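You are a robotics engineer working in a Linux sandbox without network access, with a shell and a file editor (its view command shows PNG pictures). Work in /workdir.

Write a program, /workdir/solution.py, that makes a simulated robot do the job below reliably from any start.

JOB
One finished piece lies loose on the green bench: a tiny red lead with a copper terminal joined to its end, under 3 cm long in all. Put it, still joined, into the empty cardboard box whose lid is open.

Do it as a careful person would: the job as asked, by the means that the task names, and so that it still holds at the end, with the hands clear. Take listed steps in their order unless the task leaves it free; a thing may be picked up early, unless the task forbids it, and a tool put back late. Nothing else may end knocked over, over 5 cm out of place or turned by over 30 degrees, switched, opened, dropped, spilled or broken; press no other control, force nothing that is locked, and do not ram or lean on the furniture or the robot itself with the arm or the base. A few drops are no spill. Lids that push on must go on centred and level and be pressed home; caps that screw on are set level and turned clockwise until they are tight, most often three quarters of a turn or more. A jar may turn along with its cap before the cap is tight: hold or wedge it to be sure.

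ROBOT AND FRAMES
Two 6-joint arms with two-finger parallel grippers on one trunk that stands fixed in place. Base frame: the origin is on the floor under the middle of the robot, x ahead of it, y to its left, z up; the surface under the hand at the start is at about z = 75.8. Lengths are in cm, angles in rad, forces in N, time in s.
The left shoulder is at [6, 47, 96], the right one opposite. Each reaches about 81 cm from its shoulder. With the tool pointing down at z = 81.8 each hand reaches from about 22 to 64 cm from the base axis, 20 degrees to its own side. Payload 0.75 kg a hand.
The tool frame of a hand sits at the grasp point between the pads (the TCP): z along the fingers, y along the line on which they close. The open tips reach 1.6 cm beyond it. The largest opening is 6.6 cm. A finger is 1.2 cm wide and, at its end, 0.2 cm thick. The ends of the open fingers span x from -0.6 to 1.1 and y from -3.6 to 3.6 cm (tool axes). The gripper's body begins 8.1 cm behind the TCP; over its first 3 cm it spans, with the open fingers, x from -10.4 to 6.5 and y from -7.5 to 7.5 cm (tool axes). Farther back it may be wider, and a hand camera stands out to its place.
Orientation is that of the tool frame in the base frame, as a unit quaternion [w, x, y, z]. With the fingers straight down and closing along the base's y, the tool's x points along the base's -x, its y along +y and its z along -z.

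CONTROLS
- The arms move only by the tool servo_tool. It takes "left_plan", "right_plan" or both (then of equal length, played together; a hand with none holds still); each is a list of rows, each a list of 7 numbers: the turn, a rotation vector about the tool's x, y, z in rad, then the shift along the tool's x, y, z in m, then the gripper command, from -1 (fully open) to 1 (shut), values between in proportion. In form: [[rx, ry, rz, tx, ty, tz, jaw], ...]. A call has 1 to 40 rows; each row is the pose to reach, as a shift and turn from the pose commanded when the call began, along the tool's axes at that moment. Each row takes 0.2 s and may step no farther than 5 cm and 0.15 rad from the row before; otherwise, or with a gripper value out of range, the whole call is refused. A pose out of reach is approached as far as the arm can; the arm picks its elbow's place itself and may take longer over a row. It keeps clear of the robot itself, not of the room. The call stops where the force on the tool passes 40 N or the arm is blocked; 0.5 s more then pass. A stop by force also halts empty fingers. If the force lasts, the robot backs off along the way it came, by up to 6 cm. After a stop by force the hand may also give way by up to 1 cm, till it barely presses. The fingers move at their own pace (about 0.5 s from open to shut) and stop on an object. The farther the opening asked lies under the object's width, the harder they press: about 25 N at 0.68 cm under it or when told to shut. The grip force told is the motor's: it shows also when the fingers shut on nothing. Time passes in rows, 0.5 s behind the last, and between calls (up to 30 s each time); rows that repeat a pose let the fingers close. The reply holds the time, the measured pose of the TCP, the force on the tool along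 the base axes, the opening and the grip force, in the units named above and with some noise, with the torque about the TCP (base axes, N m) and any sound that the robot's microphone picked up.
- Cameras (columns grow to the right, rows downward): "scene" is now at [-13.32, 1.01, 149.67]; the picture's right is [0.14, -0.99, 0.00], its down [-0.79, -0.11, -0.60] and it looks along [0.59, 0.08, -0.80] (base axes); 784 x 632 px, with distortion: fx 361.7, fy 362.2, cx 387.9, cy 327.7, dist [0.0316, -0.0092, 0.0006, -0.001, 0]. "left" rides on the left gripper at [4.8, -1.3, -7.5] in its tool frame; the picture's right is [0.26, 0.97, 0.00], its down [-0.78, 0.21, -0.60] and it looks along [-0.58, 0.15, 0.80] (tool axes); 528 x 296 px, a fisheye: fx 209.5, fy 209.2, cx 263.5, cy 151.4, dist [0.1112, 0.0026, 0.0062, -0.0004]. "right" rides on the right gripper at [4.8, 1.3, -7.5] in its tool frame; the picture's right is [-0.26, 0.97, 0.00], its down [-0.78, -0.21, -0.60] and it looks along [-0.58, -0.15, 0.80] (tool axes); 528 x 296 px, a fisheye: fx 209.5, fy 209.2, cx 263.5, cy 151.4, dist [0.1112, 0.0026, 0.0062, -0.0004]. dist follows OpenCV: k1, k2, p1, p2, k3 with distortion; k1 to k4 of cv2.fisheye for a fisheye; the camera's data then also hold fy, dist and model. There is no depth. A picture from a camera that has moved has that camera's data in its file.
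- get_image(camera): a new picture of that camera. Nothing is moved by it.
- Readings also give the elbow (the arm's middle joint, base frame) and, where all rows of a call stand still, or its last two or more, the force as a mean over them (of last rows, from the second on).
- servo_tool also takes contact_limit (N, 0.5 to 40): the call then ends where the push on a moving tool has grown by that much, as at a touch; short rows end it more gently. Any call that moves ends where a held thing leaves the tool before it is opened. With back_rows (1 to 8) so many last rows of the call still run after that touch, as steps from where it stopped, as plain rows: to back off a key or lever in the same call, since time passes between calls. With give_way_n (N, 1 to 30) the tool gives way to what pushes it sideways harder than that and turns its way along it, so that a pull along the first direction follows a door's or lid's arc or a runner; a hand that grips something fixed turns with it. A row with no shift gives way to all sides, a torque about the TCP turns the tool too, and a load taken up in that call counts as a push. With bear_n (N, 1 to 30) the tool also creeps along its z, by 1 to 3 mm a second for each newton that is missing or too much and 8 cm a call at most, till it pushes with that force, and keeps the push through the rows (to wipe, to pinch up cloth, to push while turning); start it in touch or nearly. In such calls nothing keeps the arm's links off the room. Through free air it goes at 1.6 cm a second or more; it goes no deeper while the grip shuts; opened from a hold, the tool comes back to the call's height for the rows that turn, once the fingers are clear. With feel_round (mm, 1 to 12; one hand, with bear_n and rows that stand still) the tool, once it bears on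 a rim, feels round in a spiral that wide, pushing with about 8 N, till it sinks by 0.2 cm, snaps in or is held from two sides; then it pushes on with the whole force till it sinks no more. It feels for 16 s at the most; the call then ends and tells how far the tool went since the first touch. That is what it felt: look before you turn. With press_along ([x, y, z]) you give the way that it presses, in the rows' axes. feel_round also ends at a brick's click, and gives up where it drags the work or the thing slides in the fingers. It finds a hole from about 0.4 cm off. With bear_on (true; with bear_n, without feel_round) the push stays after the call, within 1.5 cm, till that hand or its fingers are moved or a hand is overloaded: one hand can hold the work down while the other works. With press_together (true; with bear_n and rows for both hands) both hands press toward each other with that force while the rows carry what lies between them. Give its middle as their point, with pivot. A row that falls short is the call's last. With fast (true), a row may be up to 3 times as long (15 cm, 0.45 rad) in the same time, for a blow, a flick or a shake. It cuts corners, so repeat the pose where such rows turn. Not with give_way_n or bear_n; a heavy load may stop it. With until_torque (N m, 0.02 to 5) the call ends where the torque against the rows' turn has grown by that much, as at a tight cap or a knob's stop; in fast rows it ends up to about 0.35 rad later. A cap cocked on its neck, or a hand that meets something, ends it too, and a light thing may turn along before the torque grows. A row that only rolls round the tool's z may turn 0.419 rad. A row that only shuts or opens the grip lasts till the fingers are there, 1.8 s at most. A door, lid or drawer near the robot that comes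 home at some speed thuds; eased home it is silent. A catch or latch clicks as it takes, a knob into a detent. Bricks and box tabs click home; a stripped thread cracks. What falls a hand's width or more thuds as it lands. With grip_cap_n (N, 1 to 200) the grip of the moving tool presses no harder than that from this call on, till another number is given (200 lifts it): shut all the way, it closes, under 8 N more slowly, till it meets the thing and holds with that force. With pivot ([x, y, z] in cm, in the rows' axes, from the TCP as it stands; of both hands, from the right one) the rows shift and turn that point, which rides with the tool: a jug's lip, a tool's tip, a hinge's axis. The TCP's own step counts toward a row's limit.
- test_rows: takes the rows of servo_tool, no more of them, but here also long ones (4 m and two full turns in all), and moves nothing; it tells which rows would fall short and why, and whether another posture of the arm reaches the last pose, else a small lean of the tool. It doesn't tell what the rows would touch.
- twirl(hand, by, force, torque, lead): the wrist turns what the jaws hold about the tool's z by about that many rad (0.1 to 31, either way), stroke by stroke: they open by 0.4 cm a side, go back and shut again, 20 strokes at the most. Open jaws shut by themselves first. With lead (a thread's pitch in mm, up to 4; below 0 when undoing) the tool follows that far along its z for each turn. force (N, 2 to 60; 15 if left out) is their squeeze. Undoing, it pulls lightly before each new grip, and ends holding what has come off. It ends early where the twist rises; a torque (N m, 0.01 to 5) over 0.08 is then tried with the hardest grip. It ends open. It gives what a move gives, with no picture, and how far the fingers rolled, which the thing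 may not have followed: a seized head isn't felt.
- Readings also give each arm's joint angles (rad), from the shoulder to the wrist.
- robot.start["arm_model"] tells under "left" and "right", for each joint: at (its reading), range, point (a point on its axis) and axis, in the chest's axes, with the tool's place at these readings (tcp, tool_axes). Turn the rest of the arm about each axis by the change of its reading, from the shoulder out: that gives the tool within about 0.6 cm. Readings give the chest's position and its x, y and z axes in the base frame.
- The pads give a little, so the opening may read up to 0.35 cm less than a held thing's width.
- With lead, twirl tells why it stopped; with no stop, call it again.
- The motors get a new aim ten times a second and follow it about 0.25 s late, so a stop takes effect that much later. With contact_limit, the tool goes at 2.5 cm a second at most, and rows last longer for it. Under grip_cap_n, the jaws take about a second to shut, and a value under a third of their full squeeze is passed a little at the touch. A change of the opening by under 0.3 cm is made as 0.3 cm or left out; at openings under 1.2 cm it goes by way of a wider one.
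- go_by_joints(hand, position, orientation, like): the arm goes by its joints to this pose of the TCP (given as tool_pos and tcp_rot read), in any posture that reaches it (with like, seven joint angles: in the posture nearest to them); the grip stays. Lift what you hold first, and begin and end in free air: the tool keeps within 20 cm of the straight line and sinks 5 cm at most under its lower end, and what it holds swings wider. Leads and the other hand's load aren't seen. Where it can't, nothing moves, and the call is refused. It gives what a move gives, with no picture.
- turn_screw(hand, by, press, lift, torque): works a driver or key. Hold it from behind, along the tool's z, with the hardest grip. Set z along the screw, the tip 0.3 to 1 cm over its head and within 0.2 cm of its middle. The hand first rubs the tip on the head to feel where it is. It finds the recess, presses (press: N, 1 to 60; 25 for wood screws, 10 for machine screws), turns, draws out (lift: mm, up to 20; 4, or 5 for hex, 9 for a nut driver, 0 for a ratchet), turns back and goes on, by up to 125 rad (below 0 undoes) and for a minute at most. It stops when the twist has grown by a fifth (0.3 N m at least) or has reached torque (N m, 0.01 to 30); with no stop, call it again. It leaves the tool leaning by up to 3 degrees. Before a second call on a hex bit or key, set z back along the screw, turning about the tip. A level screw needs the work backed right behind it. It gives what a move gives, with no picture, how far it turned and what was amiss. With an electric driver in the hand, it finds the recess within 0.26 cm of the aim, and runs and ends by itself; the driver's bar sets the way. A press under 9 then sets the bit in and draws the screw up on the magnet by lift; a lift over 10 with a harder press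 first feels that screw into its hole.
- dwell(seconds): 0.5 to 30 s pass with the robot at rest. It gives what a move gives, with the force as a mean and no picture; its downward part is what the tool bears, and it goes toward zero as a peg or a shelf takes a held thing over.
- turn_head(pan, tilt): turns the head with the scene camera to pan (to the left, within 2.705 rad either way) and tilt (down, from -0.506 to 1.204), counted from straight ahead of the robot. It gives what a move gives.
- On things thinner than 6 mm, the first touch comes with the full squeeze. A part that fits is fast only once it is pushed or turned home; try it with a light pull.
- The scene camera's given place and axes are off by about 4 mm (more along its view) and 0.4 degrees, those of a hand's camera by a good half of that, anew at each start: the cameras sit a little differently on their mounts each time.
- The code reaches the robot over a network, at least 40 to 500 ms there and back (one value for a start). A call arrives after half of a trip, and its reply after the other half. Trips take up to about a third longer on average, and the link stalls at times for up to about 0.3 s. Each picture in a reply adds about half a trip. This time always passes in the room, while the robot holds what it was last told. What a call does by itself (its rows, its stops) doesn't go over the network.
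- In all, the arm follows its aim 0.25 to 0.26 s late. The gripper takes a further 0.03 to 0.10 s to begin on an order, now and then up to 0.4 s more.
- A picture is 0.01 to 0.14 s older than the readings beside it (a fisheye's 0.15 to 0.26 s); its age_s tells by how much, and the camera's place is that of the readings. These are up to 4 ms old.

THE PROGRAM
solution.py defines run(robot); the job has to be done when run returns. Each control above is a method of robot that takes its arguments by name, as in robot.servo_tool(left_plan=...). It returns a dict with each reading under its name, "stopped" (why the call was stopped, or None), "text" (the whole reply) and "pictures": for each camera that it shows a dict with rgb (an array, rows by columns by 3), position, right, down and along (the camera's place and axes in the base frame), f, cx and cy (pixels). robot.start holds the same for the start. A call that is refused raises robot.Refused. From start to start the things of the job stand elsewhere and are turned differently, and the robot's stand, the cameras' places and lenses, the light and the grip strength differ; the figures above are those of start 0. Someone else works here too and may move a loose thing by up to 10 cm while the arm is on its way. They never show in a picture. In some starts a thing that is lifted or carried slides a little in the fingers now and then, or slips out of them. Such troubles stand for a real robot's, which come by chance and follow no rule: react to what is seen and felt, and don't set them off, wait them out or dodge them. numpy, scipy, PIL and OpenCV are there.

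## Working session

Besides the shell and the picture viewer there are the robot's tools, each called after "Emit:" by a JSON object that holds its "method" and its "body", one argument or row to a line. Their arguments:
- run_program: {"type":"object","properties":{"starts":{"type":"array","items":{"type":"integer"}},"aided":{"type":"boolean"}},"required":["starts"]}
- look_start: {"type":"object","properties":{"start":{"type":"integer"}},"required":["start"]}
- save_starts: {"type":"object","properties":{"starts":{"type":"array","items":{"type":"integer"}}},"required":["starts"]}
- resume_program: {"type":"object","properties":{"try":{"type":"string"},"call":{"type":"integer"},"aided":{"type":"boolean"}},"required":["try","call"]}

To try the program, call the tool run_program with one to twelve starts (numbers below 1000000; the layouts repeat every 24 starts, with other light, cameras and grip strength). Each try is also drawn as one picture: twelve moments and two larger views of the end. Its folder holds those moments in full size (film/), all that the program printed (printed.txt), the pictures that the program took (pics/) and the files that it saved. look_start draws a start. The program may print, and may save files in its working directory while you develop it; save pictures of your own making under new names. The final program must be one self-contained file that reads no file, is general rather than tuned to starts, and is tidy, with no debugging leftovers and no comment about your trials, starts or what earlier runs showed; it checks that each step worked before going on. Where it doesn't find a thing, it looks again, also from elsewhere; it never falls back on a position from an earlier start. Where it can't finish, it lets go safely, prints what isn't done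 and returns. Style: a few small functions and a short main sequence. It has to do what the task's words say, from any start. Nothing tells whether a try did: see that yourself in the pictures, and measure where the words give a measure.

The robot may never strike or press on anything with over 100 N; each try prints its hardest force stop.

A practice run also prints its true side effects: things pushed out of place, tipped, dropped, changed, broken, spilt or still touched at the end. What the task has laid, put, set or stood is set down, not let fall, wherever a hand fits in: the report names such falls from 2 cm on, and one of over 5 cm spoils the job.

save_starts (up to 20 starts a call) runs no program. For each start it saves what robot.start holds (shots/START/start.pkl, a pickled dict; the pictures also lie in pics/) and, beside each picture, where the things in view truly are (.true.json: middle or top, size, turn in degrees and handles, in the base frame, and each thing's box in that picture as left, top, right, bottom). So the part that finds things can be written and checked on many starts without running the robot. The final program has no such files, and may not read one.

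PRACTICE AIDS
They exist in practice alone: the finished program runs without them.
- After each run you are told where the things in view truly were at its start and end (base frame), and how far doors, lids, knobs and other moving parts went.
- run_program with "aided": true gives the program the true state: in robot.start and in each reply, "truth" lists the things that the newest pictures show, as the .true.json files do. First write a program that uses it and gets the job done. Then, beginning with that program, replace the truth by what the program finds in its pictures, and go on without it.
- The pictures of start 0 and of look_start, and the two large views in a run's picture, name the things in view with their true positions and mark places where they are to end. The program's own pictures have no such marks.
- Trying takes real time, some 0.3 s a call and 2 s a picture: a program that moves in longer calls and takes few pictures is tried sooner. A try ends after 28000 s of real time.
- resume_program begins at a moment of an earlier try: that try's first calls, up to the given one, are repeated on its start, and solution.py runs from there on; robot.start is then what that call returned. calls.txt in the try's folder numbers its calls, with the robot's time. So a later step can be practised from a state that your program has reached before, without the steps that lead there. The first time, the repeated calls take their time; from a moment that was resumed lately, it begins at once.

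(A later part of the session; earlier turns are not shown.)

Emit:
{"method": "run_program", "body": {
  "starts": [0,1,2,5,6,8,9,11,16,18,20,23],
  "aided": true
}}

```text
start 0: the program ran to its end; ended at 56 s after 40 calls; force stops 0; side effects: none; picture: runs/020_start0/film.png
truly, at the start (base frame, cm): joined copper terminal middle [37.0, -5.0, 76.3], turned 0.0 degrees; packing box middle [42.7, 19.5, 79.2], turned -12.0 degrees; packing box lid middle [45.6, 33.5, 86.4], turned to 150.0 degrees (shut 0.0, open 150.0); joined red lead middle [38.1, -4.9, 76.2], turned 0.0 degrees; power bank middle [35.5, 37.0, 77.1], turned -98.0 degrees; used blue glove middle [46.7, 47.0, 81.3]; teal scrap pail middle [46.4, 47.4, 81.3], turned -90.0 degrees; earphone cord middle [46.1, 36.2, 76.1]; earphone middle [39.3, 46.2, 76.7], turned -85.0 degrees; tea bottle cap middle [53.3, 60.7, 93.3], turned -162.0 degrees; parts scale tare button middle [58.4, 5.5, 77.9], slid to -0.0 (shut 0.0, open 0.2)
truly, at the end (base frame, cm): joined copper terminal middle [40.7, 19.9, 76.7], turned -20.0 degrees; packing box middle [42.7, 19.5, 79.2], turned -12.0 degrees; packing box lid middle [45.6, 33.5, 86.4], turned to 150.0 degrees (shut 0.0, open 150.0); power bank middle [35.5, 37.0, 77.1], turned -98.0 degrees; earphone middle [39.3, 46.2, 76.7], turned -85.0 degrees; used blue glove middle [46.7, 47.0, 81.3]; teal scrap pail middle [46.4, 47.4, 81.3], turned -90.0 degrees; tea bottle cap middle [53.3, 60.7, 93.3], turned -162.0 degrees; earphone cord middle [46.1, 36.2, 76.1]; phone middle [40.6, 59.8, 76.4], turned -102.0 degrees; joined red lead middle [41.8, 19.5, 76.6], turned -20.0 degrees; tea bottle middle [53.3, 60.7, 85.0],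 turned -162.0 degrees
truly, parts that move: packing box lid turns from 0 (shut) to 150 (open) degrees: 150 at the start, 150 to 150 on the way, 150 at the end; parts scale tare button slides from 0 (shut) to 2 (open) mm: -0 at the start, -0 to -0 on the way, -0 at the end
#4 survey(, None) -> [Box(43.39,20.68,348.1), Piece(38.52,-3.93,yaw 178)] 
#20 grip left at -0.45/0.11 skew 177 dip 10 side -3 gap 0.32 F 8
The piece lies in the box.

start 1: the program ran to its end; ended at 58 s after 42 calls; force stops 0; side effects: none; picture: runs/020_start1/film.png
truly, at the start (base frame, cm): packing box middle [37.4, 8.5, 79.2], turned -6.0 degrees; packing box lid middle [39.0, 22.7, 86.4], turned to 150.0 degrees (shut 0.0, open 150.0); power bank middle [30.5, 32.0, 77.1], turned -98.0 degrees; earphone cord middle [41.1, 31.2, 76.1]; parts scale tare button middle [53.4, 0.5, 77.9], slid to -0.0 (shut 0.0, open 0.2); used blue glove middle [41.7, 42.0, 81.3]; teal scrap pail middle [41.4, 42.4, 81.3], turned -90.0 degrees; earphone middle [34.3, 41.2, 76.7], turned -85.0 degrees; parts scale middle [62.0, 6.0, 76.9], turned -90.0 degrees
truly, at the end (base frame, cm): packing box middle [37.4, 8.5, 79.2], turned -6.0 degrees; used blue glove middle [41.7, 42.0, 81.3]; packing box lid middle [39.0, 22.7, 86.4], turned to 150.0 degrees (shut 0.0, open 150.0); tea bottle cap middle [48.3, 55.7, 93.3], turned -162.0 degrees; power bank middle [30.5, 32.0, 77.1], turned -98.0 degrees; teal scrap pail middle [41.4, 42.4, 81.3], turned -90.0 degrees; earphone middle [34.3, 41.2, 76.7], turned -85.0 degrees; phone middle [35.6, 54.8, 76.4], turned -102.0 degrees; tea bottle middle [48.3, 55.7, 85.0], turned -162.0 degrees; earphone cord middle [41.1,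 31.2, 76.1]; earphone jack middle [51.6, 25.0, 76.3], turned -90.0 degrees
truly, parts that move: packing box lid turns from 0 (shut) to 150 (open) degrees: 150 at the start, 150 to 150 on the way, 150 at the end; parts scale tare button slides from 0 (shut) to 2 (open) mm: -0 at the start, -0 to -0 on the way, -0 at the end
#4 survey(, None) -> [Box(37.41,8.50,354.5), Piece(32.94,-9.98,yaw -178)] 
#20 grip right at -0.15/0.05 skew -179 dip 5 side 0 gap 0.25 F 14
The piece lies in the box.

start 2: the program ran to its end; ended at 54 s after 39 calls; force stops 0; side effects: none; picture: runs/020_start2/film.png
truly, at the start (base frame, cm): joined copper terminal middle [27.0, -10.0, 76.3], turned 0.0 degrees; packing box middle [35.0, 4.9, 79.2], turned -89.0 degrees; packing box lid middle [49.3, 5.1, 86.4], turned to 150.0 degrees (shut 0.0, open 150.0); joined red lead middle [28.1, -9.9, 76.2], turned 0.0 degrees; earphone jack middle [46.6, 25.0, 76.3], turned -90.0 degrees; earphone cord middle [36.1, 31.2, 76.1]; parts scale middle [57.0, 6.0, 76.9], turned -90.0 degrees; parts scoop middle [56.0, -20.0, 77.6], turned 0.0 degrees; power bank middle [25.5, 32.0, 77.1], turned -98.0 degrees; used blue glove middle [36.7, 42.0, 81.3]; teal scrap pail middle [36.4, 42.4, 81.3], turned -90.0 degrees; earphone middle [29.3, 41.2, 76.7], turned -85.0 degrees
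truly, at the end (base frame, cm): joined copper terminal middle [30.8, 5.4, 76.7], turned 2.0 degrees; packing box middle [35.0, 4.9, 79.2], turned -89.0 degrees; tea bottle cap middle [43.3, 55.7, 93.3], turned -162.0 degrees; used blue glove middle [36.7, 42.0, 81.3]; teal scrap pail middle [36.4, 42.4, 81.3], turned -90.0 degrees; earphone middle [29.3, 41.2, 76.7], turned -85.0 degrees; power bank middle [25.5, 32.0, 77.1], turned -98.0 degrees; tea bottle middle [43.3, 55.7, 85.0], turned -162.0 degrees; phone middle [30.6, 54.8, 76.4], turned -102.0 degrees; earphone cord middle [36.1, 31.2, 76.1]; earphone jack middle [46.6, 25.0, 76.3], turned -90.0 degrees
truly, parts that move: packing box lid turns from 0 (shut) to 150 (open) degrees: 150 at the start, 150 to 150 on the way, 150 at the end
#4 survey(, None) -> [Box(35.40,5.31,271.1), Piece(28.20,-9.64,yaw 180)] 
#20 grip right at -0.19/-0.11 skew -178 dip 5 side 0 gap 0.26 F 10
The piece lies in the box.

start 5: the program ran to its end; ended at 51 s after 39 calls; force stops 0; side effects: none; picture: runs/020_start5/film.png
truly, at the start (base frame, cm): packing box middle [38.2, 1.3, 79.2], turned 62.0 degrees; packing box lid middle [25.6, 7.9, 86.4], turned to 150.0 degrees (shut 0.0, open 150.0); power bank middle [35.5, 32.0, 77.1], turned -98.0 degrees; earphone cord middle [46.1, 31.2, 76.1]; parts scale tare button middle [58.4, 0.5, 77.9], slid to -0.0 (shut 0.0, open 0.2); used blue glove middle [46.7, 42.0, 81.3]; earphone middle [39.3, 41.2, 76.7], turned -85.0 degrees; teal scrap pail middle [46.4, 42.4, 81.3], turned -90.0 degrees; parts scoop middle [66.0, -20.0, 77.6], turned 0.0 degrees; parts scale middle [67.0, 6.0, 76.9], turned -90.0 degrees
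truly, at the end (base frame, cm): packing box middle [38.2, 1.3, 79.2], turned 62.0 degrees; power bank middle [35.5, 32.0, 77.1], turned -98.0 degrees; earphone middle [39.3, 41.2, 76.7], turned -85.0 degrees; used blue glove middle [46.7, 42.0, 81.3]; teal scrap pail middle [46.4, 42.4, 81.3], turned -90.0 degrees; tea bottle cap middle [53.3, 55.7, 93.3], turned -162.0 degrees; phone middle [40.6, 54.8, 76.4], turned -102.0 degrees; packing box lid middle [25.6, 7.9, 86.4], turned to 150.0 degrees (shut 0.0, open 150.0); earphone cord middle [46.1, 31.2, 76.1]; tea bottle middle [53.3, 55.7, 85.0], turned -162.0 degrees
truly, parts that move: packing box lid turns from 0 (shut) to 150 (open) degrees: 150 at the start, 150 to 150 on the way, 150 at the end; parts scale tare button slides from 0 (shut) to 2 (open) mm: -0 at the start, -0 to -0 on the way, -0 at the end
#4 survey(, None) -> [Box(38.25,1.15,62.2), Piece(37.77,-10.09,yaw -179)] 
#20 grip right at -0.44/-0.11 skew 178 dip 10 side 4 gap 0.30 F 13
The piece lies in the box.

start 6: the program ran to its end; ended at 62 s after 43 calls; force stops 2, the hardest at 40 N; side effects: none; picture: runs/020_start6/film.png
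truly, at the start (base frame, cm): packing box middle [53.0, 1.9, 79.2], turned -35.0 degrees; packing box lid middle [61.1, 13.6, 86.4], turned to 150.0 degrees (shut 0.0, open 150.0)
truly, at the end (base frame, cm): packing box middle [53.0, 1.9, 79.2], turned -35.0 degrees
truly, parts that move: packing box lid turns from 0 (shut) to 150 (open) degrees: 150 at the start, 150 to 150 on the way, 150 at the end; parts scale tare button slides from 0 (shut) to 2 (open) mm: -0 at the start, -0 to -0 on the way, -0 at the end
#4 survey(, None) -> [Box(53.90,2.14,325.5), Piece(45.27,-9.06,yaw 137)] 
#20 grip right at -0.34/0.05 skew -176 dip 5 side 1 gap 0.34 F 9
#36       STOP stopped in row 2 (right hand): the force on the tool passed its limit at 40 N (the readings are from after the stop); t
#37       STOP stopped in row 1 (right hand): the force on the tool passed its limit at 40 N (the readings are from after the stop); t
The piece lies in the box.

start 8: the program ran to its end; ended at 61 s after 42 calls; force stops 0; side effects: none; picture: runs/020_start8/film.png
truly, at the start (base frame, cm): joined copper terminal middle [37.0, -15.0, 76.3], turned 0.0 degrees; packing box middle [40.5, 1.7, 79.2], turned -137.0 degrees; packing box lid middle [50.3, -8.7, 86.4], turned to 150.0 degrees (shut 0.0, open 150.0); power bank middle [35.5, 27.0, 77.1], turned -98.0 degrees; earphone cord middle [46.1, 26.2, 76.1]; parts scale tare button middle [58.4, -4.5, 77.9], slid to -0.0 (shut 0.0, open 0.2); used blue glove middle [46.7, 37.0, 81.3]; earphone middle [39.3, 36.2, 76.7], turned -85.0 degrees; teal scrap pail middle [46.4, 37.4, 81.3], turned -90.0 degrees; parts scale middle [67.0, 1.0, 76.9], turned -90.0 degrees
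truly, at the end (base frame, cm): joined copper terminal middle [41.9, 1.9, 76.6], turned 44.0 degrees; packing box middle [40.5, 1.7, 79.2], turned -137.0 degrees; tea bottle cap middle [53.3, 50.7, 93.3], turned -162.0 degrees; earphone middle [39.3, 36.2, 76.7], turned -85.0 degrees; used blue glove middle [46.7, 37.0, 81.3]; teal scrap pail middle [46.4, 37.4, 81.3], turned -90.0 degrees; power bank middle [35.5, 27.0, 77.1], turned -98.0 degrees; phone middle [40.6, 49.8, 76.4], turned -102.0 degrees; tea bottle middle [53.3, 50.7, 85.0], turned -162.0 degrees; earphone cord middle [46.1, 26.2, 76.1]; nipper handle middle [37.9, 68.3, 76.5], turned to -0.0 degrees (shut 0.0, open 13.0)
truly, parts that move: packing box lid turns from 0 (shut) to 150 (open) degrees: 150 at the start, 150 to 150 on the way, 150 at the end; parts scale tare button slides from 0 (shut) to 2 (open) mm: -0 at the start, -0 to -0 on the way, -0 at the end; nipper handle turns from 0 (shut) to 13 (open) degrees: -0 at the start, -0 to -0 on the way, -0 at the end
#4 survey(, None) -> [Box(40.83,1.59,223.0), Piece(37.96,-15.03,yaw -179)] 
#22 grip right at -0.27/-0.08 skew 1 dip 5 side -0 gap 0.29 F 8
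The piece lies in the box.

start 9: the program ran to its end; ended at 109 s after 88 calls; force stops 0; side effects: none; picture: runs/020_start9/film.png
truly, at the start (base frame, cm): joined copper terminal middle [32.0, -5.0, 76.3], turned 0.0 degrees; packing box middle [38.1, 6.7, 79.2], turned 7.0 degrees; packing box lid middle [36.4, 20.9, 86.4], turned to 150.0 degrees (shut 0.0, open 150.0); joined red lead middle [33.1, -4.9, 76.2], turned 0.0 degrees; parts scale tare button middle [53.4, 5.5, 77.9], slid to -0.0 (shut 0.0, open 0.2); power bank middle [30.5, 37.0, 77.1], turned -98.0 degrees; earphone cord middle [41.1, 36.2, 76.1]; parts scoop middle [61.0, -15.0, 77.6], turned 0.0 degrees; parts scale middle [62.0, 11.0, 76.9], turned -90.0 degrees; used blue glove middle [41.7, 47.0, 81.3]; teal scrap pail middle [41.4, 47.4, 81.3], turned -90.0 degrees; earphone middle [34.3, 46.2, 76.7], turned -85.0 degrees
truly, at the end (base frame, cm): joined copper terminal middle [37.4, 15.1, 76.7], turned 4.0 degrees; packing box middle [39.2, 15.5, 79.2], turned 14.0 degrees; packing box lid middle [35.9, 29.3, 86.4], turned to 150.0 degrees (shut 0.0, open 150.0); power bank middle [30.5, 37.0, 77.1], turned -98.0 degrees; used blue glove middle [41.7, 47.0, 81.3]; teal scrap pail middle [41.4, 47.4, 81.3], turned -90.0 degrees; earphone middle [34.3, 46.2, 76.7], turned -85.0 degrees; tea bottle cap middle [48.3, 60.7, 93.3], turned -162.0 degrees; earphone cord middle [41.1, 36.2, 76.1]; phone middle [35.6, 59.8, 76.4], turned -102.0 degrees; tea bottle middle [48.3, 60.7, 85.0], turned -162.0 degrees; joined red lead middle [38.5, 15.3, 76.6], turned 4.0 degrees; earphone jack middle [51.6, 30.0, 76.3], turned -90.0 degrees
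truly, parts that move: packing box lid turns from 0 (shut) to 150 (open) degrees: 150 at the start, 150 to 150 on the way, 150 at the end; parts scale tare button slides from 0 (shut) to 2 (open) mm: -0 at the start, -0 to -0 on the way, -0 at the end
#4 survey(, None) -> [Box(39.11,7.64,6.6), Piece(33.97,-4.29,yaw 180)] 
#12 still_there(, Piece(33.97,-4.29,yaw -178), Box(39.11,7.64,6.6)) -> False 
#12 pick(left, Piece(33.97,-4.29,yaw 180), Box(39.11,7.64,6.6)) -> False 
#17 survey(, Box(39.11,7.64,6.6)) -> [Box(40.45,16.31,13.8), Piece(34.02,-4.31,yaw -179)] 
#46 pick(left, Piece(34.02,-4.31,yaw -179), Box(40.45,16.31,13.8)) -> False 
#51 survey(, Box(40.45,16.31,13.8)) -> [Box(40.30,16.56,13.7), Piece(34.01,-4.30,yaw -179)] 
#68 grip left at -0.46/0.25 skew -179 dip 5 side -2 gap 0.35 F 8
The piece lies in the box.

start 11: the program ran to its end; ended at 52 s after 40 calls; force stops 0; side effects: none; picture: runs/020_start11/film.png
truly, at the start (base frame, cm): joined copper terminal middle [32.0, -15.0, 76.3], turned 0.0 degrees; packing box middle [34.4, 13.2, 79.2], turned -88.0 degrees; packing box lid middle [48.7, 13.6, 86.4], turned to 150.0 degrees (shut 0.0, open 150.0); power bank middle [30.5, 27.0, 77.1], turned -98.0 degrees; earphone cord middle [41.1, 26.2, 76.1]; joined red lead middle [33.1, -14.9, 76.2], turned 0.0 degrees; used blue glove middle [41.7, 37.0, 81.3]; teal scrap pail middle [41.4, 37.4, 81.3], turned -90.0 degrees; earphone middle [34.3, 36.2, 76.7], turned -85.0 degrees; parts scale tare button middle [53.4, -4.5, 77.9], slid to -0.0 (shut 0.0, open 0.2); parts scale middle [62.0, 1.0, 76.9], turned -90.0 degrees; tea bottle cap middle [48.3, 50.7, 93.3], turned -162.0 degrees; tea bottle middle [48.3, 50.7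, 85.0], turned -162.0 degrees
truly, at the end (base frame, cm): joined copper terminal middle [30.9, 16.0, 76.7], turned -101.0 degrees; packing box middle [34.4, 13.2, 79.2], turned -88.0 degrees; tea bottle cap middle [48.3, 50.7, 93.3], turned -162.0 degrees; used blue glove middle [41.7, 37.0, 81.3]; teal scrap pail middle [41.4, 37.4, 81.3], turned -90.0 degrees; earphone middle [34.3, 36.2, 76.7], turned -85.0 degrees; phone middle [35.6, 49.8, 76.4], turned -102.0 degrees; power bank middle [30.5, 27.0, 77.1], turned -98.0 degrees; tea bottle middle [48.3, 50.7, 85.0], turned -162.0 degrees; earphone cord middle [41.1, 26.2, 76.1]; joined red lead middle [32.0, 15.8, 76.5], turned -101.0 degrees; nipper handle middle [32.9, 68.3, 76.5], turned to -0.0 degrees (shut 0.0, open 13.0); packing box lid middle [48.7, 13.6, 86.4], turned to 150.0 degrees (shut 0.0, open 150.0); blue wire nippers middle [33.4, 72.0, 76.5], turned -90.0 degrees
truly, parts that move: packing box lid turns from 0 (shut) to 150 (open) degrees: 150 at the start, 150 to 150 on the way, 150 at the end; parts scale tare button slides from 0 (shut) to 2 (open) mm: -0 at the start, -0 to -0 on the way, -0 at the end; nipper handle turns from 0 (shut) to 13 (open) degrees: -0 at the start, -0 to -0 on the way, -0 at the end
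#4 survey(, None) -> [Box(34.40,13.03,271.6), Piece(32.90,-15.33,yaw 178)] 
#21 grip right at -0.42/-0.07 skew -178 dip 5 side 0 gap 0.33 F 8
The piece lies in the box.

start 16: the program ran to its end; ended at 59 s after 43 calls; force stops 0; side effects: none; picture: runs/020_start16/film.png
truly, at the start (base frame, cm): packing box middle [33.3, 6.6, 79.2], turned -23.0 degrees; packing box lid middle [38.9, 19.7, 86.4], turned to 150.0 degrees (shut 0.0, open 150.0); joined red lead middle [28.1, -4.9, 76.2], turned 0.0 degrees; parts scoop middle [56.0, -15.0, 77.6], turned 0.0 degrees; parts scale tare button middle [48.4, 5.5, 77.9], slid to -0.0 (shut 0.0, open 0.2); power bank middle [25.5, 37.0, 77.1], turned -98.0 degrees; earphone cord middle [36.1, 36.2, 76.1]; used blue glove middle [36.7, 47.0, 81.3]; parts scale middle [57.0, 11.0, 76.9], turned -90.0 degrees; teal scrap pail middle [36.4, 47.4, 81.3], turned -90.0 degrees; earphone middle [29.3, 46.2, 76.7], turned -85.0 degrees
truly, at the end (base frame, cm): joined copper terminal middle [36.7, 4.6, 76.7], turned -6.0 degrees; packing box middle [38.1, 3.5, 79.2], turned -5.0 degrees; used blue glove middle [36.7, 47.0, 81.3]; power bank middle [25.5, 37.0, 77.1], turned -98.0 degrees; teal scrap pail middle [36.4, 47.4, 81.3], turned -90.0 degrees; tea bottle cap middle [43.3, 60.7, 93.3], turned -162.0 degrees; earphone middle [29.3, 46.2, 76.7], turned -85.0 degrees; earphone cord middle [36.1, 36.2, 76.1]; packing box lid middle [39.4, 17.7, 86.4], turned to 150.0 degrees (shut 0.0, open 150.0); tea bottle middle [43.3, 60.7, 85.0], turned -162.0 degrees; phone middle [30.6, 59.8, 76.4], turned -102.0 degrees; earphone jack middle [46.6, 30.0, 76.3], turned -90.0 degrees
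truly, parts that move: packing box lid turns from 0 (shut) to 150 (open) degrees: 150 at the start, 150 to 150 on the way, 150 at the end; parts scale tare button slides from 0 (shut) to 2 (open) mm: -0 at the start, -0 to -0 on the way, -0 at the end; second second parts cabinet drawer slides from 0 (shut) to 125 (open) mm: 0 at the start, 0 to 0 on the way, 0 at the end; top second parts cabinet drawer slides from 0 (shut) to 125 (open) mm: 0 at the start, 0 to 0 on the way, 0 at the end; third second parts cabinet drawer slides from 0 (shut) to 125 (open) mm: 0 at the start, 0 to 0 on the way, 0 at the end; bottom second parts cabinet drawer slides from 0 (shut) to 125 (open) mm: 0 at the start, 0 to 0 on the way, 0 at the end
#4 survey(, None) -> [Box(33.87,6.72,337.3), Piece(28.70,-4.93,yaw 180)] 
#20 grip left at -0.28/0.09 skew -179 dip 12 side 4 gap 0.26 F 8
#25 align_to_box(left, Box(33.87,6.72,337.3)) -> False err [ 1.  -1.7 -0. ] [ 0.73  0.23 -0.06] sd [2.2 2.2 2.
#25 put_in_box(left, Box(33.87,6.72,337.3)) -> False 
The piece lies in the box.

start 18: the program ran to its end; ended at 57 s after 40 calls; force stops 0; side effects: none; picture: runs/020_start18/film.png
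truly, at the start (base frame, cm): packing box middle [40.9, 4.8, 79.2], turned -100.0 degrees; packing box lid middle [55.0, 2.3, 86.4], turned to 150.0 degrees (shut 0.0, open 150.0); power bank middle [30.5, 32.0, 77.1], turned -98.0 degrees; earphone cord middle [41.1, 31.2, 76.1]; used blue glove middle [41.7, 42.0, 81.3]; teal scrap pail middle [41.4, 42.4, 81.3], turned -90.0 degrees; earphone middle [34.3, 41.2, 76.7], turned -85.0 degrees; parts scale middle [62.0, 6.0, 76.9], turned -90.0 degrees
truly, at the end (base frame, cm): packing box middle [40.9, 4.8, 79.2], turned -100.0 degrees; used blue glove middle [41.7, 42.0, 81.3]; tea bottle cap middle [48.3, 55.7, 93.3], turned -162.0 degrees; teal scrap pail middle [41.4, 42.4, 81.3], turned -90.0 degrees; power bank middle [30.5, 32.0, 77.1], turned -98.0 degrees; earphone middle [34.3, 41.2, 76.7], turned -85.0 degrees; phone middle [35.6, 54.8, 76.4], turned -102.0 degrees; tea bottle middle [48.3, 55.7, 85.0], turned -162.0 degrees; earphone cord middle [41.1, 31.2, 76.1]; earphone jack middle [51.6, 25.0, 76.3], turned -90.0 degrees
truly, parts that move: packing box lid turns from 0 (shut) to 150 (open) degrees: 150 at the start, 150 to 150 on the way, 150 at the end
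#4 survey(, None) -> [Box(42.27,4.92,260.2), Piece(34.14,-9.98,yaw -179)] 
#20 grip right at -0.38/-0.00 skew 179 dip 5 side -0 gap 0.36 F 8
The piece lies in the box.

start 20: the program ran to its end; ended at 101 s after 75 calls; force stops 0; side effects: lead was pushed out of place; lead came off; picture: runs/020_start20/film.png
truly, at the start (base frame, cm): packing box middle [54.2, 3.3, 79.2], turned -36.0 degrees; packing box lid middle [62.5, 14.8, 86.4], turned to 150.0 degrees (shut 0.0, open 150.0); parts scoop middle [57.3, -29.0, 77.6], turned -45.0 degrees; parts scale tare button middle [66.4, -9.1, 77.9], slid to -0.0 (shut 0.0, open 0.2)
truly, at the end (base frame, cm): joined copper terminal middle [57.2, 5.4, 76.6], turned -116.0 degrees; packing box middle [54.5, 3.1, 79.2], turned -34.0 degrees
truly, parts that move: packing box lid turns from 0 (shut) to 150 (open) degrees: 150 at the start, 150 to 150 on the way, 150 at the end; parts scale tare button slides from 0 (shut) to 2 (open) mm: -0 at the start, -0 to -0 on the way, -0 at the end
#4 survey(, None) -> [Box(54.87,3.65,324.8), Piece(44.63,-1.44,yaw 133)] 
#33 pick(left, Piece(44.63,-1.44,yaw 133), Box(54.87,3.65,324.8)) -> False 
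#38 survey(, Box(54.87,3.65,324.8)) -> [Box(55.06,3.57,326.2), Piece(44.73,-1.51,yaw 134)] 
#56 grip left at -0.52/0.16 skew -174 dip 24 side -0 gap 0.28 F 10
      SOUND ['heard: pop']
Not done: the joined piece is not in the box; its terminal was heard to come off.

start 23: the program ran to its end; ended at 74 s after 48 calls; force stops 0; side effects: none; picture: runs/020_start23/film.png
truly, at the start (base frame, cm): packing box middle [40.2, 10.3, 79.2], turned -161.0 degrees; packing box lid middle [44.8, -3.2, 86.4], turned to 150.0 degrees (shut 0.0, open 150.0); joined red lead middle [33.1, -4.9, 76.2], turned 0.0 degrees; parts scale tare button middle [53.4, 5.5, 77.9], slid to -0.0 (shut 0.0, open 0.2); power bank middle [30.5, 37.0, 77.1], turned -98.0 degrees; earphone cord middle [41.1, 36.2, 76.1]; parts scale middle [62.0, 11.0, 76.9], turned -90.0 degrees; used blue glove middle [41.7, 47.0, 81.3]; teal scrap pail middle [41.4, 47.4, 81.3], turned -90.0 degrees; earphone middle [34.3, 46.2, 76.7], turned -85.0 degrees; parts scoop middle [61.0, -15.0, 77.6], turned 0.0 degrees
truly, at the end (base frame, cm): joined copper terminal middle [38.9, 9.7, 76.7], turned 22.0 degrees; packing box middle [40.2, 10.3, 79.2], turned -161.0 degrees; power bank middle [30.5, 37.0, 77.1], turned -98.0 degrees; used blue glove middle [41.7, 47.0, 81.3]; teal scrap pail middle [41.4, 47.4, 81.3], turned -90.0 degrees; earphone middle [34.3, 46.2, 76.7], turned -85.0 degrees; tea bottle cap middle [48.3, 60.7, 93.3], turned -162.0 degrees; earphone cord middle [41.1, 36.2, 76.1]; phone middle [35.6, 59.8, 76.4], turned -102.0 degrees; tea bottle middle [48.3, 60.7, 85.0], turned -162.0 degrees; earphone jack middle [51.6, 30.0, 76.3], turned -90.0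 degrees
truly, parts that move: packing box lid turns from 0 (shut) to 150 (open) degrees: 150 at the start, 150 to 150 on the way, 150 at the end; parts scale tare button slides from 0 (shut) to 2 (open) mm: -0 at the start, -0 to -0 on the way, -0 at the end
#4 survey(, None) -> [Box(40.86,10.43,197.6), Piece(33.35,-4.92,yaw 180)] 
#28 grip left at -0.35/0.27 skew 3 dip 14 side 3 gap 0.35 F 8
The piece lies in the box.
```

```bash
cd /workdir && grep -v "find_box\|still_there\|settle(" runs/020_start20/trace.txt | sed 's/Box([^)]*)/B/g' | cut -c1-200 | sed -n '18,130p'
```

```text
#9 find_piece(pic, [44.63 -1.44 76.2 ], 14) -> Piece(44.86,-1.60,yaw 137) 
      truth [('terminal', [43.8, -1.4, 76.3], ''), ('box', [54.2, 3.3, 79.2], -36.0), ('lead', [44.7, -2.1, 76.2], '')]
#10 find_piece(pic, [44.63 -1.44 76.2 ], 7, 0.04) -> Piece(44.44,-1.51,yaw 142) 
#10 align_to_piece(left, Piece(44.63,-1.44,yaw 142)) -> Piece(44.63,-1.44,yaw 142) err [-0.4 -2.3  0.2] [0.63 0.05 0.12] sd [2.1 2.  2.6] [0.54 0.46 0.38]
#10 plan_grasp(left, Piece(44.63,-1.44,yaw 142), B) -> [[ 44.9   -1.66  76.   -23.6   -9.6  -23.8 ], 5.34] 
#11 move(left, [ 41.56  -0.31  83.5  -23.6   -9.6  -23.8 ]) -> True off [-0.21  0.29 -0.05  0.3   0.5   0.5 ] F [-9.7, 16.1, 1.8] d 52.0 gap 1.98/0.0 t 17.1
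#12 find_piece(pic, [44.63 -1.44 76.2 ], 14) -> None 
#13 find_piece(pic, [44.63 -1.44 76.2 ], 7, 0.04) -> Piece(44.90,-1.25,yaw 142) 
#13 align_to_piece(left, Piece(44.63,-1.44,yaw 142)) -> Piece(44.63,-1.44,yaw 142) err [ 0.1 -2.8  0.2] [ 0.39 -0.17  0.05] sd [2.  1.9 2.6] [0.46 0.32 0.37]
#14 move(left, [ 43.34  -1.03  79.5  -23.6   -9.6  -23.8 ]) -> True off [ 0.37  0.15 -0.08  0.3   0.1  -0.3 ] F [-12.2, 16.8, 2.7] d 53.3 gap 1.98/0.0 t 19.3
#15 follow_piece(pic, Piece(44.63,-1.44,yaw 142)) -> Piece(44.99,-1.50,yaw 145) 
#15 align_to_piece(left, Piece(44.63,-1.44,yaw 142)) -> Piece(44.63,-1.44,yaw 145) err [ 0.  -3.7  0.1] [ 0.12 -0.15 -0.06] sd [1.9 1.7 2.6] [0.39 0.18 0.35]
#16 move(left, [ 44.46  -1.48  77.   -23.6   -9.6  -23.8 ]) -> True off [-0.07 -0.19 -0.02 -0.1  -0.5  -0.  ] F [-13.7, 18.4, 3.3] d 54.5 gap 1.98/0.2 t 20.7
#17 follow_piece(pic, Piece(44.63,-1.44,yaw 142)) -> Piece(44.60,-1.41,yaw 146) 
#17 align_to_piece(left, Piece(44.63,-1.44,yaw 142)) -> Piece(44.63,-1.44,yaw 146) err [ 0.1 -3.7  0.1] [ 0.13 -0.17 -0.05] sd [1.8 1.7 2.6] [0.39 0.12 0.34]
#18 move_bear_n(left, [ 44.46  -1.48  76.98 -23.6   -9.6  -23.8 ]) -> True off [ 0.61 -0.57 -0.89 -0.2  -0.4  -0.1 ] F [-12.9, 16.1, 8.8] d 55.1 gap 1.98/0.0 t 23.8
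#18 touch_bench(left, [ 44.46  -1.48  76.98 -23.6   -9.6  -23.8 ]) -> True err [ 0.1 -3.8  0.1] [ 0.   -0.14  0.07] sd [1.8 1.6 2.6] [0.17 0.1  0.1 ]
#19 follow_piece(pic, Piece(44.63,-1.44,yaw 142)) -> Piece(44.60,-1.48,yaw 146) 
#20 move_bear_n(left, [ 44.87  -1.51  76.22 -23.8  -10.   -23.9 ]) -> True off [ 0.12 -0.5  -0.01 -0.2  -0.4  -0.3 ] F [0.4, -4.2, 10.2] d 54.9 gap 1.98/0.1 t 26.9
#20 touch_bench(left, [ 44.87  -1.51  76.22 -23.8  -10.   -23.9 ]) -> True err [ 0.1 -3.8  0.1] [-0.01 -0.14  0.08] sd [1.8 1.7 2.6] [0.17 0.12 0.07]
#21 follow_piece(pic, Piece(44.60,-1.48,yaw 146)) -> Piece(44.58,-1.45,yaw 146) 
#22 move_bear_n(left, [ 44.82  -1.46  76.22 -23.9  -10.5  -24.2 ]) -> True off [ 0.23 -0.49 -0.    0.3  -0.9  -0.7 ] F [-2.5, -1.9, 8.8] d 54.5 gap 2.04/1.0 t 30.0
#22 touch_bench(left, [ 44.82  -1.46  76.22 -23.9  -10.5  -24.2 ]) -> True err [ 0.1 -3.8  0.1] [-0.01 -0.14  0.09] sd [1.8 1.7 2.6] [0.18 0.14 0.06]
#23 follow_piece(pic, Piece(44.58,-1.45,yaw 146)) -> Piece(44.67,-1.36,yaw 147) 
#24 move_bear_n(left, [ 44.92  -1.36  76.22 -23.7  -11.4  -24.9 ]) -> True off [ 0.14 -0.43 -0.03 -0.2  -0.7  -0.3 ] F [10.8, -20.7, 9.6] d 54.1 gap 2.04/2.2 t 33.1
#24 touch_bench(left, [ 44.92  -1.36  76.22 -23.7  -11.4  -24.9 ]) -> True err [ 0.1 -3.8  0.1] [-0.03 -0.14  0.1 ] sd [1.8 1.7 2.6] [0.19 0.15 0.06]
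#25 follow_piece(pic, Piece(44.67,-1.36,yaw 147)) -> Piece(44.36,-1.03,yaw 143) 
#26 move_bear_n(left, [ 44.44  -0.97  76.21 -23.8  -12.1  -25.2 ]) -> True off [ 0.4  -0.08  0.03  0.2  -0.2  -0.4 ] F [10.9, -18.3, 8.8] d 53.3 gap 2.06/2.6 t 36.2
#26 touch_bench(left, [ 44.44  -0.97  76.21 -23.8  -12.1  -25.2 ]) -> True err [ 0.1 -3.8  0.1] [-0.03 -0.14  0.11] sd [1.9 1.7 2.6] [0.21 0.18 0.06]
#27 follow_piece(pic, Piece(44.36,-1.03,yaw 143)) -> Piece(44.93,-1.26,yaw 144) 
#28 move_bear_n(left, [ 45.39  -1.68  76.25 -23.6  -12.2  -25.6 ]) -> True off [-0.61  0.56 -0.02 -0.3   0.9   0.8 ] F [2.1, -8.6, 9.4] d 53.8 gap 2.04/1.2 t 39.2
#28 touch_bench(left, [ 45.39  -1.68  76.25 -23.6  -12.2  -25.6 ]) -> True err [ 0.1 -3.8  0.1] [-0.03 -0.14  0.11] sd [1.9 1.7 2.6] [0.22 0.19 0.06]
#29 follow_piece(pic, Piece(44.93,-1.26,yaw 144)) -> Piece(44.89,-1.34,yaw 144) 
#30 move_bear_n(left, [ 45.37  -1.76  76.23 -23.9  -11.3  -24.8 ]) -> True off [-0.38  0.39 -0.   -0.1   0.7   0.5 ] F [-3.6, 1.1, 9.8] d 54.4 gap 2.0/0.0 t 42.3
#30 touch_bench(left, [ 45.37  -1.76  76.23 -23.9  -11.3  -24.8 ]) -> True err [ 0.1 -3.8  0.1] [-0.03 -0.14  0.11] sd [1.9 1.7 2.6] [0.23 0.21 0.06]
#31 follow_piece(pic, Piece(44.89,-1.34,yaw 144)) -> Piece(44.81,-1.41,yaw 142) 
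      truth [('terminal', [43.8, -1.4, 76.3], ''), ('box', [54.3, 3.2, 79.2], -35.0), ('lead', [44.7, -2.1, 76.2], '')]
#32 move_bear_n(left, [ 45.14  -1.75  76.23 -23.9  -10.6  -24.3 ]) -> True off [0.01 0.22 0.01 0.1  0.2  0.1 ] F [-9.5, 10.0, 10.2] d 54.7 gap 1.98/0.0 t 45.4
#32 touch_bench(left, [ 45.14  -1.75  76.23 -23.9  -10.6  -24.3 ]) -> True err [ 0.1 -3.8  0.1] [-0.03 -0.14  0.1 ] sd [1.9 1.7 2.6] [0.24 0.22 0.05]
#33 follow_piece(pic, Piece(44.81,-1.41,yaw 142)) -> Piece(44.51,-1.27,yaw 145) 
#33 close_in(left, Piece(44.63,-1.44,yaw 142), [ 44.9   -1.66  76.   -23.6   -9.6  -23.8 ]) -> None 
#33 pick(left, Piece(44.63,-1.44,yaw 133), B) -> False 
      truth [('terminal', [43.8, -1.4, 76.3], ''), ('box', [54.5, 3.2, 79.2], -34.0), ('lead', [44.7, -2.1, 76.2], '')]
#34 move(left, [ 45.59  -2.14  78.74 -23.8  -12.3  -25.6 ]) -> True off [-0.1   0.72 -2.25  0.4   1.9   1.2 ] F [-8.5, 10.3, -3.1] d 54.7 gap 1.98/0.1 t 46.5
      truth [('terminal', [43.8, -1.4, 76.3], ''), ('box', [54.5, 3.1, 79.2], -34.0), ('lead', [44.7, -2.1, 76.2], '')]
#35 move(left, [ 37.52   1.75  93.   -23.8  -10.4  -24.2 ]) -> True off [ 0.35  0.34 -0.52 -0.4  -0.   -0.2 ] F [11.1, -17.5, -1.9] d 50.3 gap 1.98/0.1 t 49.4
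      truth [('terminal', [43.8, -1.4, 76.3], ''), ('box', [54.5, 3.1, 79.2], -34.0)]
#36 move(left, [ 23.    40.89 106.     0.     0.     0.  ]) -> True off [-0.16 -0.32  0.63 -0.1  -1.7  -0.8 ] F [7.8, -3.4, 3.8] d 37.2 gap 1.98/0.1 t 52.2
#38 find_piece(pic) -> Piece(44.73,-1.51,yaw 134) 
#38 survey(, B) -> [B, Piece(44.73,-1.51,yaw 134)] 
#38 plan_grasp(left, Piece(44.73,-1.51,yaw 134), B) -> [[ 44.97  -1.76  76.   -30.1  -12.9  -23.1 ], 5.53] 
#38 plan_grasp(right, Piece(44.73,-1.51,yaw 134), B) -> [[ 44.97  -1.76  76.   -26.9   -9.9  -24.1 ], 5.66] 
#38 plan_release(left, B) -> [[ 57.45   3.02  77.02 -34.6  -15.9  -19.6 ], 3.75] 
#38 plan_release(right, B) -> [[ 54.52   3.76  77.8   56.7   27.1  -15.9 ], 5.53] 
#38 choose_arms([left, right], Piece(44.73,-1.51,yaw 134), B) -> [left, left] 
#38 plan_grasp(left, Piece(44.73,-1.51,yaw 134), B) -> [[ 44.97  -1.76  76.   -30.1  -12.9  -23.1 ], 5.53] 
      truth [('terminal', [43.8, -1.4, 76.3], ''), ('box', [54.5, 3.1, 79.2], -34.0), ('lead', [44.7, -2.1, 76.2], '')]
#39 move(left, [ 37.58   2.35  93.   -30.1  -12.9  -23.1 ]) -> True off [-0.56  0.66 -0.24  0.6   0.7   0.6 ] F [-8.9, 14.3, -0.3] d 49.1 gap 1.98/0.1 t 59.4
#40 find_piece(pic, [44.73 -1.51 76.2 ], 14) -> Piece(44.82,-1.58,yaw 134) 
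      truth [('box', [54.5, 3.1, 79.2], -34.0)]
#41 find_piece(pic, [44.73 -1.51 76.2 ], 7, 0.04) -> Piece(44.43,-1.87,yaw 143) 
#41 align_to_piece(left, Piece(44.73,-1.51,yaw 134)) -> Piece(44.73,-1.51,yaw 143) err [ 0.7 -4.3  0.5] [0.08 0.01 0.11] sd [1.9 1.7 2.6] [0.59 0.56 0.34]
#41 plan_grasp(left, Piece(44.73,-1.51,yaw 143), B) -> [[ 45.01  -1.72  76.   -24.2   -9.2  -22.1 ], 4.77] 
#42 move(left, [ 40.51   0.15  87.   -24.2   -9.2  -22.1 ]) -> True off [-0.07 -0.21 -0.01 -0.8  -0.   -0.6 ] F [-12.0, 18.0, -0.8] d 52.6 gap 1.98/0.1 t 61.6
#43 find_piece(pic, [44.73 -1.51 76.2 ], 14) -> Piece(44.81,-1.60,yaw 134) 
      truth [('terminal', [43.8, -1.4, 76.3], ''), ('box', [54.5, 3.1, 79.2], -34.0), ('lead', [44.7, -2.1, 76.2], '')]
#44 find_piece(pic, [44.73 -1.51 76.2 ], 7, 0.04) -> Piece(44.60,-1.55,yaw 142) 
#44 align_to_piece(left, Piece(44.73,-1.51,yaw 143)) -> Piece(44.73,-1.51,yaw 142) err [ 0.7 -4.3  0.3] [0.17 0.05 0.13] sd [2.  1.8 2.6] [0.48 0.41 0.34]
#44 plan_grasp(left, Piece(44.73,-1.51,yaw 142), B) -> [[ 45.01  -1.72  76.   -24.6   -9.4  -22.1 ], 4.78] 
#45 move(left, [ 41.94  -0.41  83.5  -24.6   -9.4  -22.1 ]) -> True off [-0.01  0.07 -0.18  0.1   0.1   0.3 ] F [-11.9, 16.1, 1.0] d 53.1 gap 1.98/0.0 t 63.9
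#46 find_piece(pic, [44.73 -1.51 76.2 ], 14) -> Piece(44.78,-1.56,yaw 131) 
#47 find_piece(pic, [44.73 -1.51 76.2 ], 7, 0.04) -> Piece(44.84,-1.41,yaw 142) 
#47 align_to_piece(left, Piece(44.73,-1.51,yaw 142)) -> Piece(44.73,-1.51,yaw 142) err [ 0.9 -4.5  0.4] [ 0.08 -0.05  0.11] sd [1.9 1.8 2.6] [0.4  0.3  0.33]
#48 move(left, [ 43.57  -1.11  79.5  -24.6   -9.4  -22.1 ]) -> True off [ 0.18 -0.24  0.26  0.2  -0.   -0.1 ] F [-5.2, 6.4, 4.3] d 54.4 gap 1.98/0.1 t 65.9
#49 follow_piece(pic, Piece(44.73,-1.51,yaw 142)) -> Piece(44.87,-1.59,yaw 145) 
#49 align_to_piece(left, Piece(44.73,-1.51,yaw 142)) -> Piece(44.73,-1.51,yaw 145) err [ 0.7 -4.8  0.3] [-0.03  0.02  0.07] sd [1.9 1.7 2.6] [0.33 0.17 0.32]
#50 move(left, [ 44.6   -1.55  77.   -24.6   -9.4  -22.1 ]) -> True off [-0.14 -0.1  -0.02  0.2  -0.3  -0.  ] F [-14.5, 19.6, 3.8] d 55.1 gap 1.98/0.0 t 67.2
#51 follow_piece(pic, Piece(44.73,-1.51,yaw 142)) -> Piece(44.71,-1.41,yaw 144) 
#51 align_to_piece(left, Piece(44.73,-1.51,yaw 142)) -> Piece(44.73,-1.51,yaw 144) err [ 1.1 -4.7  0.4] [-0.03 -0.06  0.08] sd [1.8 1.6 2.6] [0.34 0.11 0.31]
#52 move_bear_n(left, [ 44.6   -1.55  76.99 -24.6   -9.4  -22.1 ]) -> True off [ 0.36 -0.4  -0.72 -0.5  -0.3  -0.1 ] F [-14.4, 18.0, 8.9] d 55.5 gap 1.98/0.2 t 70.3
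#52 touch_bench(left, [ 44.6   -1.55  76.99 -24.6   -9.4  -22.1 ]) -> True err [ 1.1 -4.7  0.3] [ 0.03 -0.08  0.03] sd [1.8 1.6 2.6] [0.16 0.1  0.1 ]
#53 follow_piece(pic, Piece(44.73,-1.51,yaw 142)) -> Piece(44.34,-1.20,yaw 140) 
#54 move_bear_n(left, [ 44.41  -1.15  76.22 -25.2   -9.8  -22.1 ]) -> True off [ 0.62 -0.64 -0.01  0.   -1.   -0.9 ] F [9.7, -15.4, 8.2] d 54.9 gap 1.98/0.0 t 73.5
#54 touch_bench(left, [ 44.41  -1.15  76.22 -25.2   -9.8  -22.1 ]) -> True err [ 1.1 -4.7  0.3] [ 0.02 -0.08  0.04] sd [1.8 1.7 2.6] [0.18 0.13 0.07]
#55 follow_piece(pic, Piece(44.34,-1.20,yaw 140)) -> Piece(44.66,-1.38,yaw 149) 
#55 close_in(left, Piece(44.73,-1.51,yaw 142), [ 45.01  -1.72  76.   -24.6   -9.4  -22.1 ]) -> Piece(44.66,-1.38,yaw 149) 
      truth [('terminal', [43.5, -1.7, 76.8], ''), ('box', [54.5, 3.1, 79.2], -34.0), ('lead', [44.2, -2.3, 76.3], '')]
#56 set_fingers(left, 1.15, 0.70, 0, 0, 0) -> None at [ 44.82  -1.75  76.16 -25.3  -10.6  -22.5 ] gap 0.28/9.7
      truth [('terminal', [43.6, -1.6, 76.8], ''), ('box', [54.5, 3.1, 79.2], -34.0), ('lead', [44.2, -2.2, 76.3], '')]
#57 move(left, [ 45.26  -2.35  78.66 -25.3  -12.4  -23.9 ]) -> True off [-0.38  0.69 -2.49  0.2   2.1   1.2 ] F [3.2, -5.2, -3.5] d 54.8 gap 0.28/9.7 t 77.3
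      truth [('terminal', [37.0, 2.1, 93.4], ''), ('box', [54.5, 3.1, 79.2], -34.0), ('lead', [37.7, 1.5, 92.9], '')]
#58 move(left, [ 37.75   1.58  93.   -25.3  -10.6  -22.5 ]) -> True off [ 0.31  0.33 -0.29  0.4   0.4  -0.  ] F [6.7, -11.9, -2.4] d 51.0 gap 0.28/9.0 t 80.2
#58 pick(left, Piece(44.73,-1.51,yaw 134), B) -> True 
#59 plan_release(left, B) -> [[ 56.51   1.49  77.2  -35.   -19.   -18.  ], 4.00] 
#59 plan_release(left, B) -> [[ 56.51   1.49  77.2  -35.   -19.   -18.  ], 4.00] 
      truth [('terminal', [49.9, 7.7, 94.6], ''), ('box', [54.5, 3.1, 79.2], -34.0), ('lead', [50.4, 7.0, 94.1], '')]
#60 move(left, [ 51.18   7.11  93.   -35.   -19.   -18.  ]) -> True off [-0.38 -0.01  1.35 -0.2  -1.1  -0.5 ] F [-18.0, 13.3, -4.9] d 54.1 gap 0.28/9.4 t 82.8
#61 align_to_box(left, B) -> True err [ 5.  -5.3 -3.9] [0.39 0.1  0.02] sd [0.7 0.5 0.6] [0.14 0.25 0.12]
#61 plan_release(left, B) -> [[ 58.78   4.87  77.12 -33.4  -12.5  -21.6 ], 3.13] 
      truth [('terminal', [52.7, 7.7, 89.1], ''), ('box', [54.5, 3.1, 79.2], -34.0), ('lead', [53.4, 7.1, 88.6], '')]
#62 move(left, [ 54.18   7.53  88.5  -33.4  -12.5  -21.6 ]) -> True off [ 0.01 -0.02  0.1  -0.2   0.1   0.5 ] F [-16.7, 13.3, -0.1] d 55.0 gap 0.28/9.5 t 84.7
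      truth [('terminal', [52.7, 7.7, 89.0], ''), ('box', [54.5, 3.1, 79.2], -34.0), ('lead', [53.4, 7.0, 88.5], '')]
#63 align_to_box(left, B) -> True err [ 4.6 -4.6 -4.7] [0.41 0.03 0.22] sd [0.6 0.6 0.5] [0.12 0.13 0.07]
      truth [('terminal', [54.3, 6.8, 84.3], ''), ('box', [54.5, 3.1, 79.2], -34.0), ('lead', [55.0, 6.1, 83.8], '')]
#64 move(left, [ 56.     6.48  84.   -33.4  -12.5  -21.6 ]) -> True off [-0.09  0.13  0.03  0.1  -0.1   0.1 ] F [-17.5, 14.7, 1.9] d 55.7 gap 0.28/9.9 t 86.3
#65 align_to_box(left, B) -> True err [ 4.8 -4.5 -4.9] [ 0.28 -0.09  0.26] sd [0.5 0.6 0.5] [0.09 0.07 0.07]
      truth [('terminal', [55.7, 6.0, 81.8], ''), ('box', [54.5, 3.1, 79.2], -34.0), ('lead', [56.3, 5.3, 81.3], '')]
#66 move(left, [ 57.01   5.9   81.5  -33.4  -12.5  -21.6 ]) -> True off [ 0.15 -0.21  0.03  0.   -0.2  -0.1 ] F [-20.3, 16.1, 1.4] d 56.8 gap 0.28/9.4 t 87.6
      truth [('terminal', [56.7, 5.4, 79.4], ''), ('box', [54.5, 3.1, 79.2], -34.0), ('lead', [57.4, 4.8, 78.9], '')]
#67 move(left, [ 57.97   5.34  79.12 -33.4  -12.5  -21.6 ]) -> True off [ 0.27 -0.12  0.01  0.4  -0.2  -0.4 ] F [-23.9, 17.9, 2.9] d 57.7 gap 0.28/10.0 t 88.6
      truth [('terminal', [57.2, 5.1, 77.5], ''), ('box', [54.5, 3.1, 79.2], -34.0), ('lead', [57.9, 4.5, 77.0], '')]
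#68 move(left, [ 58.78   4.87  77.12 -33.4  -12.5  -21.6 ]) -> True off [-0.09  0.    0.09  0.1   0.1   0.  ] F [-25.1, 19.5, 3.8] d 58.4 gap 0.28/9.3 t 90.3
      truth [('terminal', [57.2, 5.4, 76.6], ''), ('box', [54.5, 3.1, 79.2], -34.0), ('lead', [57.9, 4.5, 76.6], '')]
```

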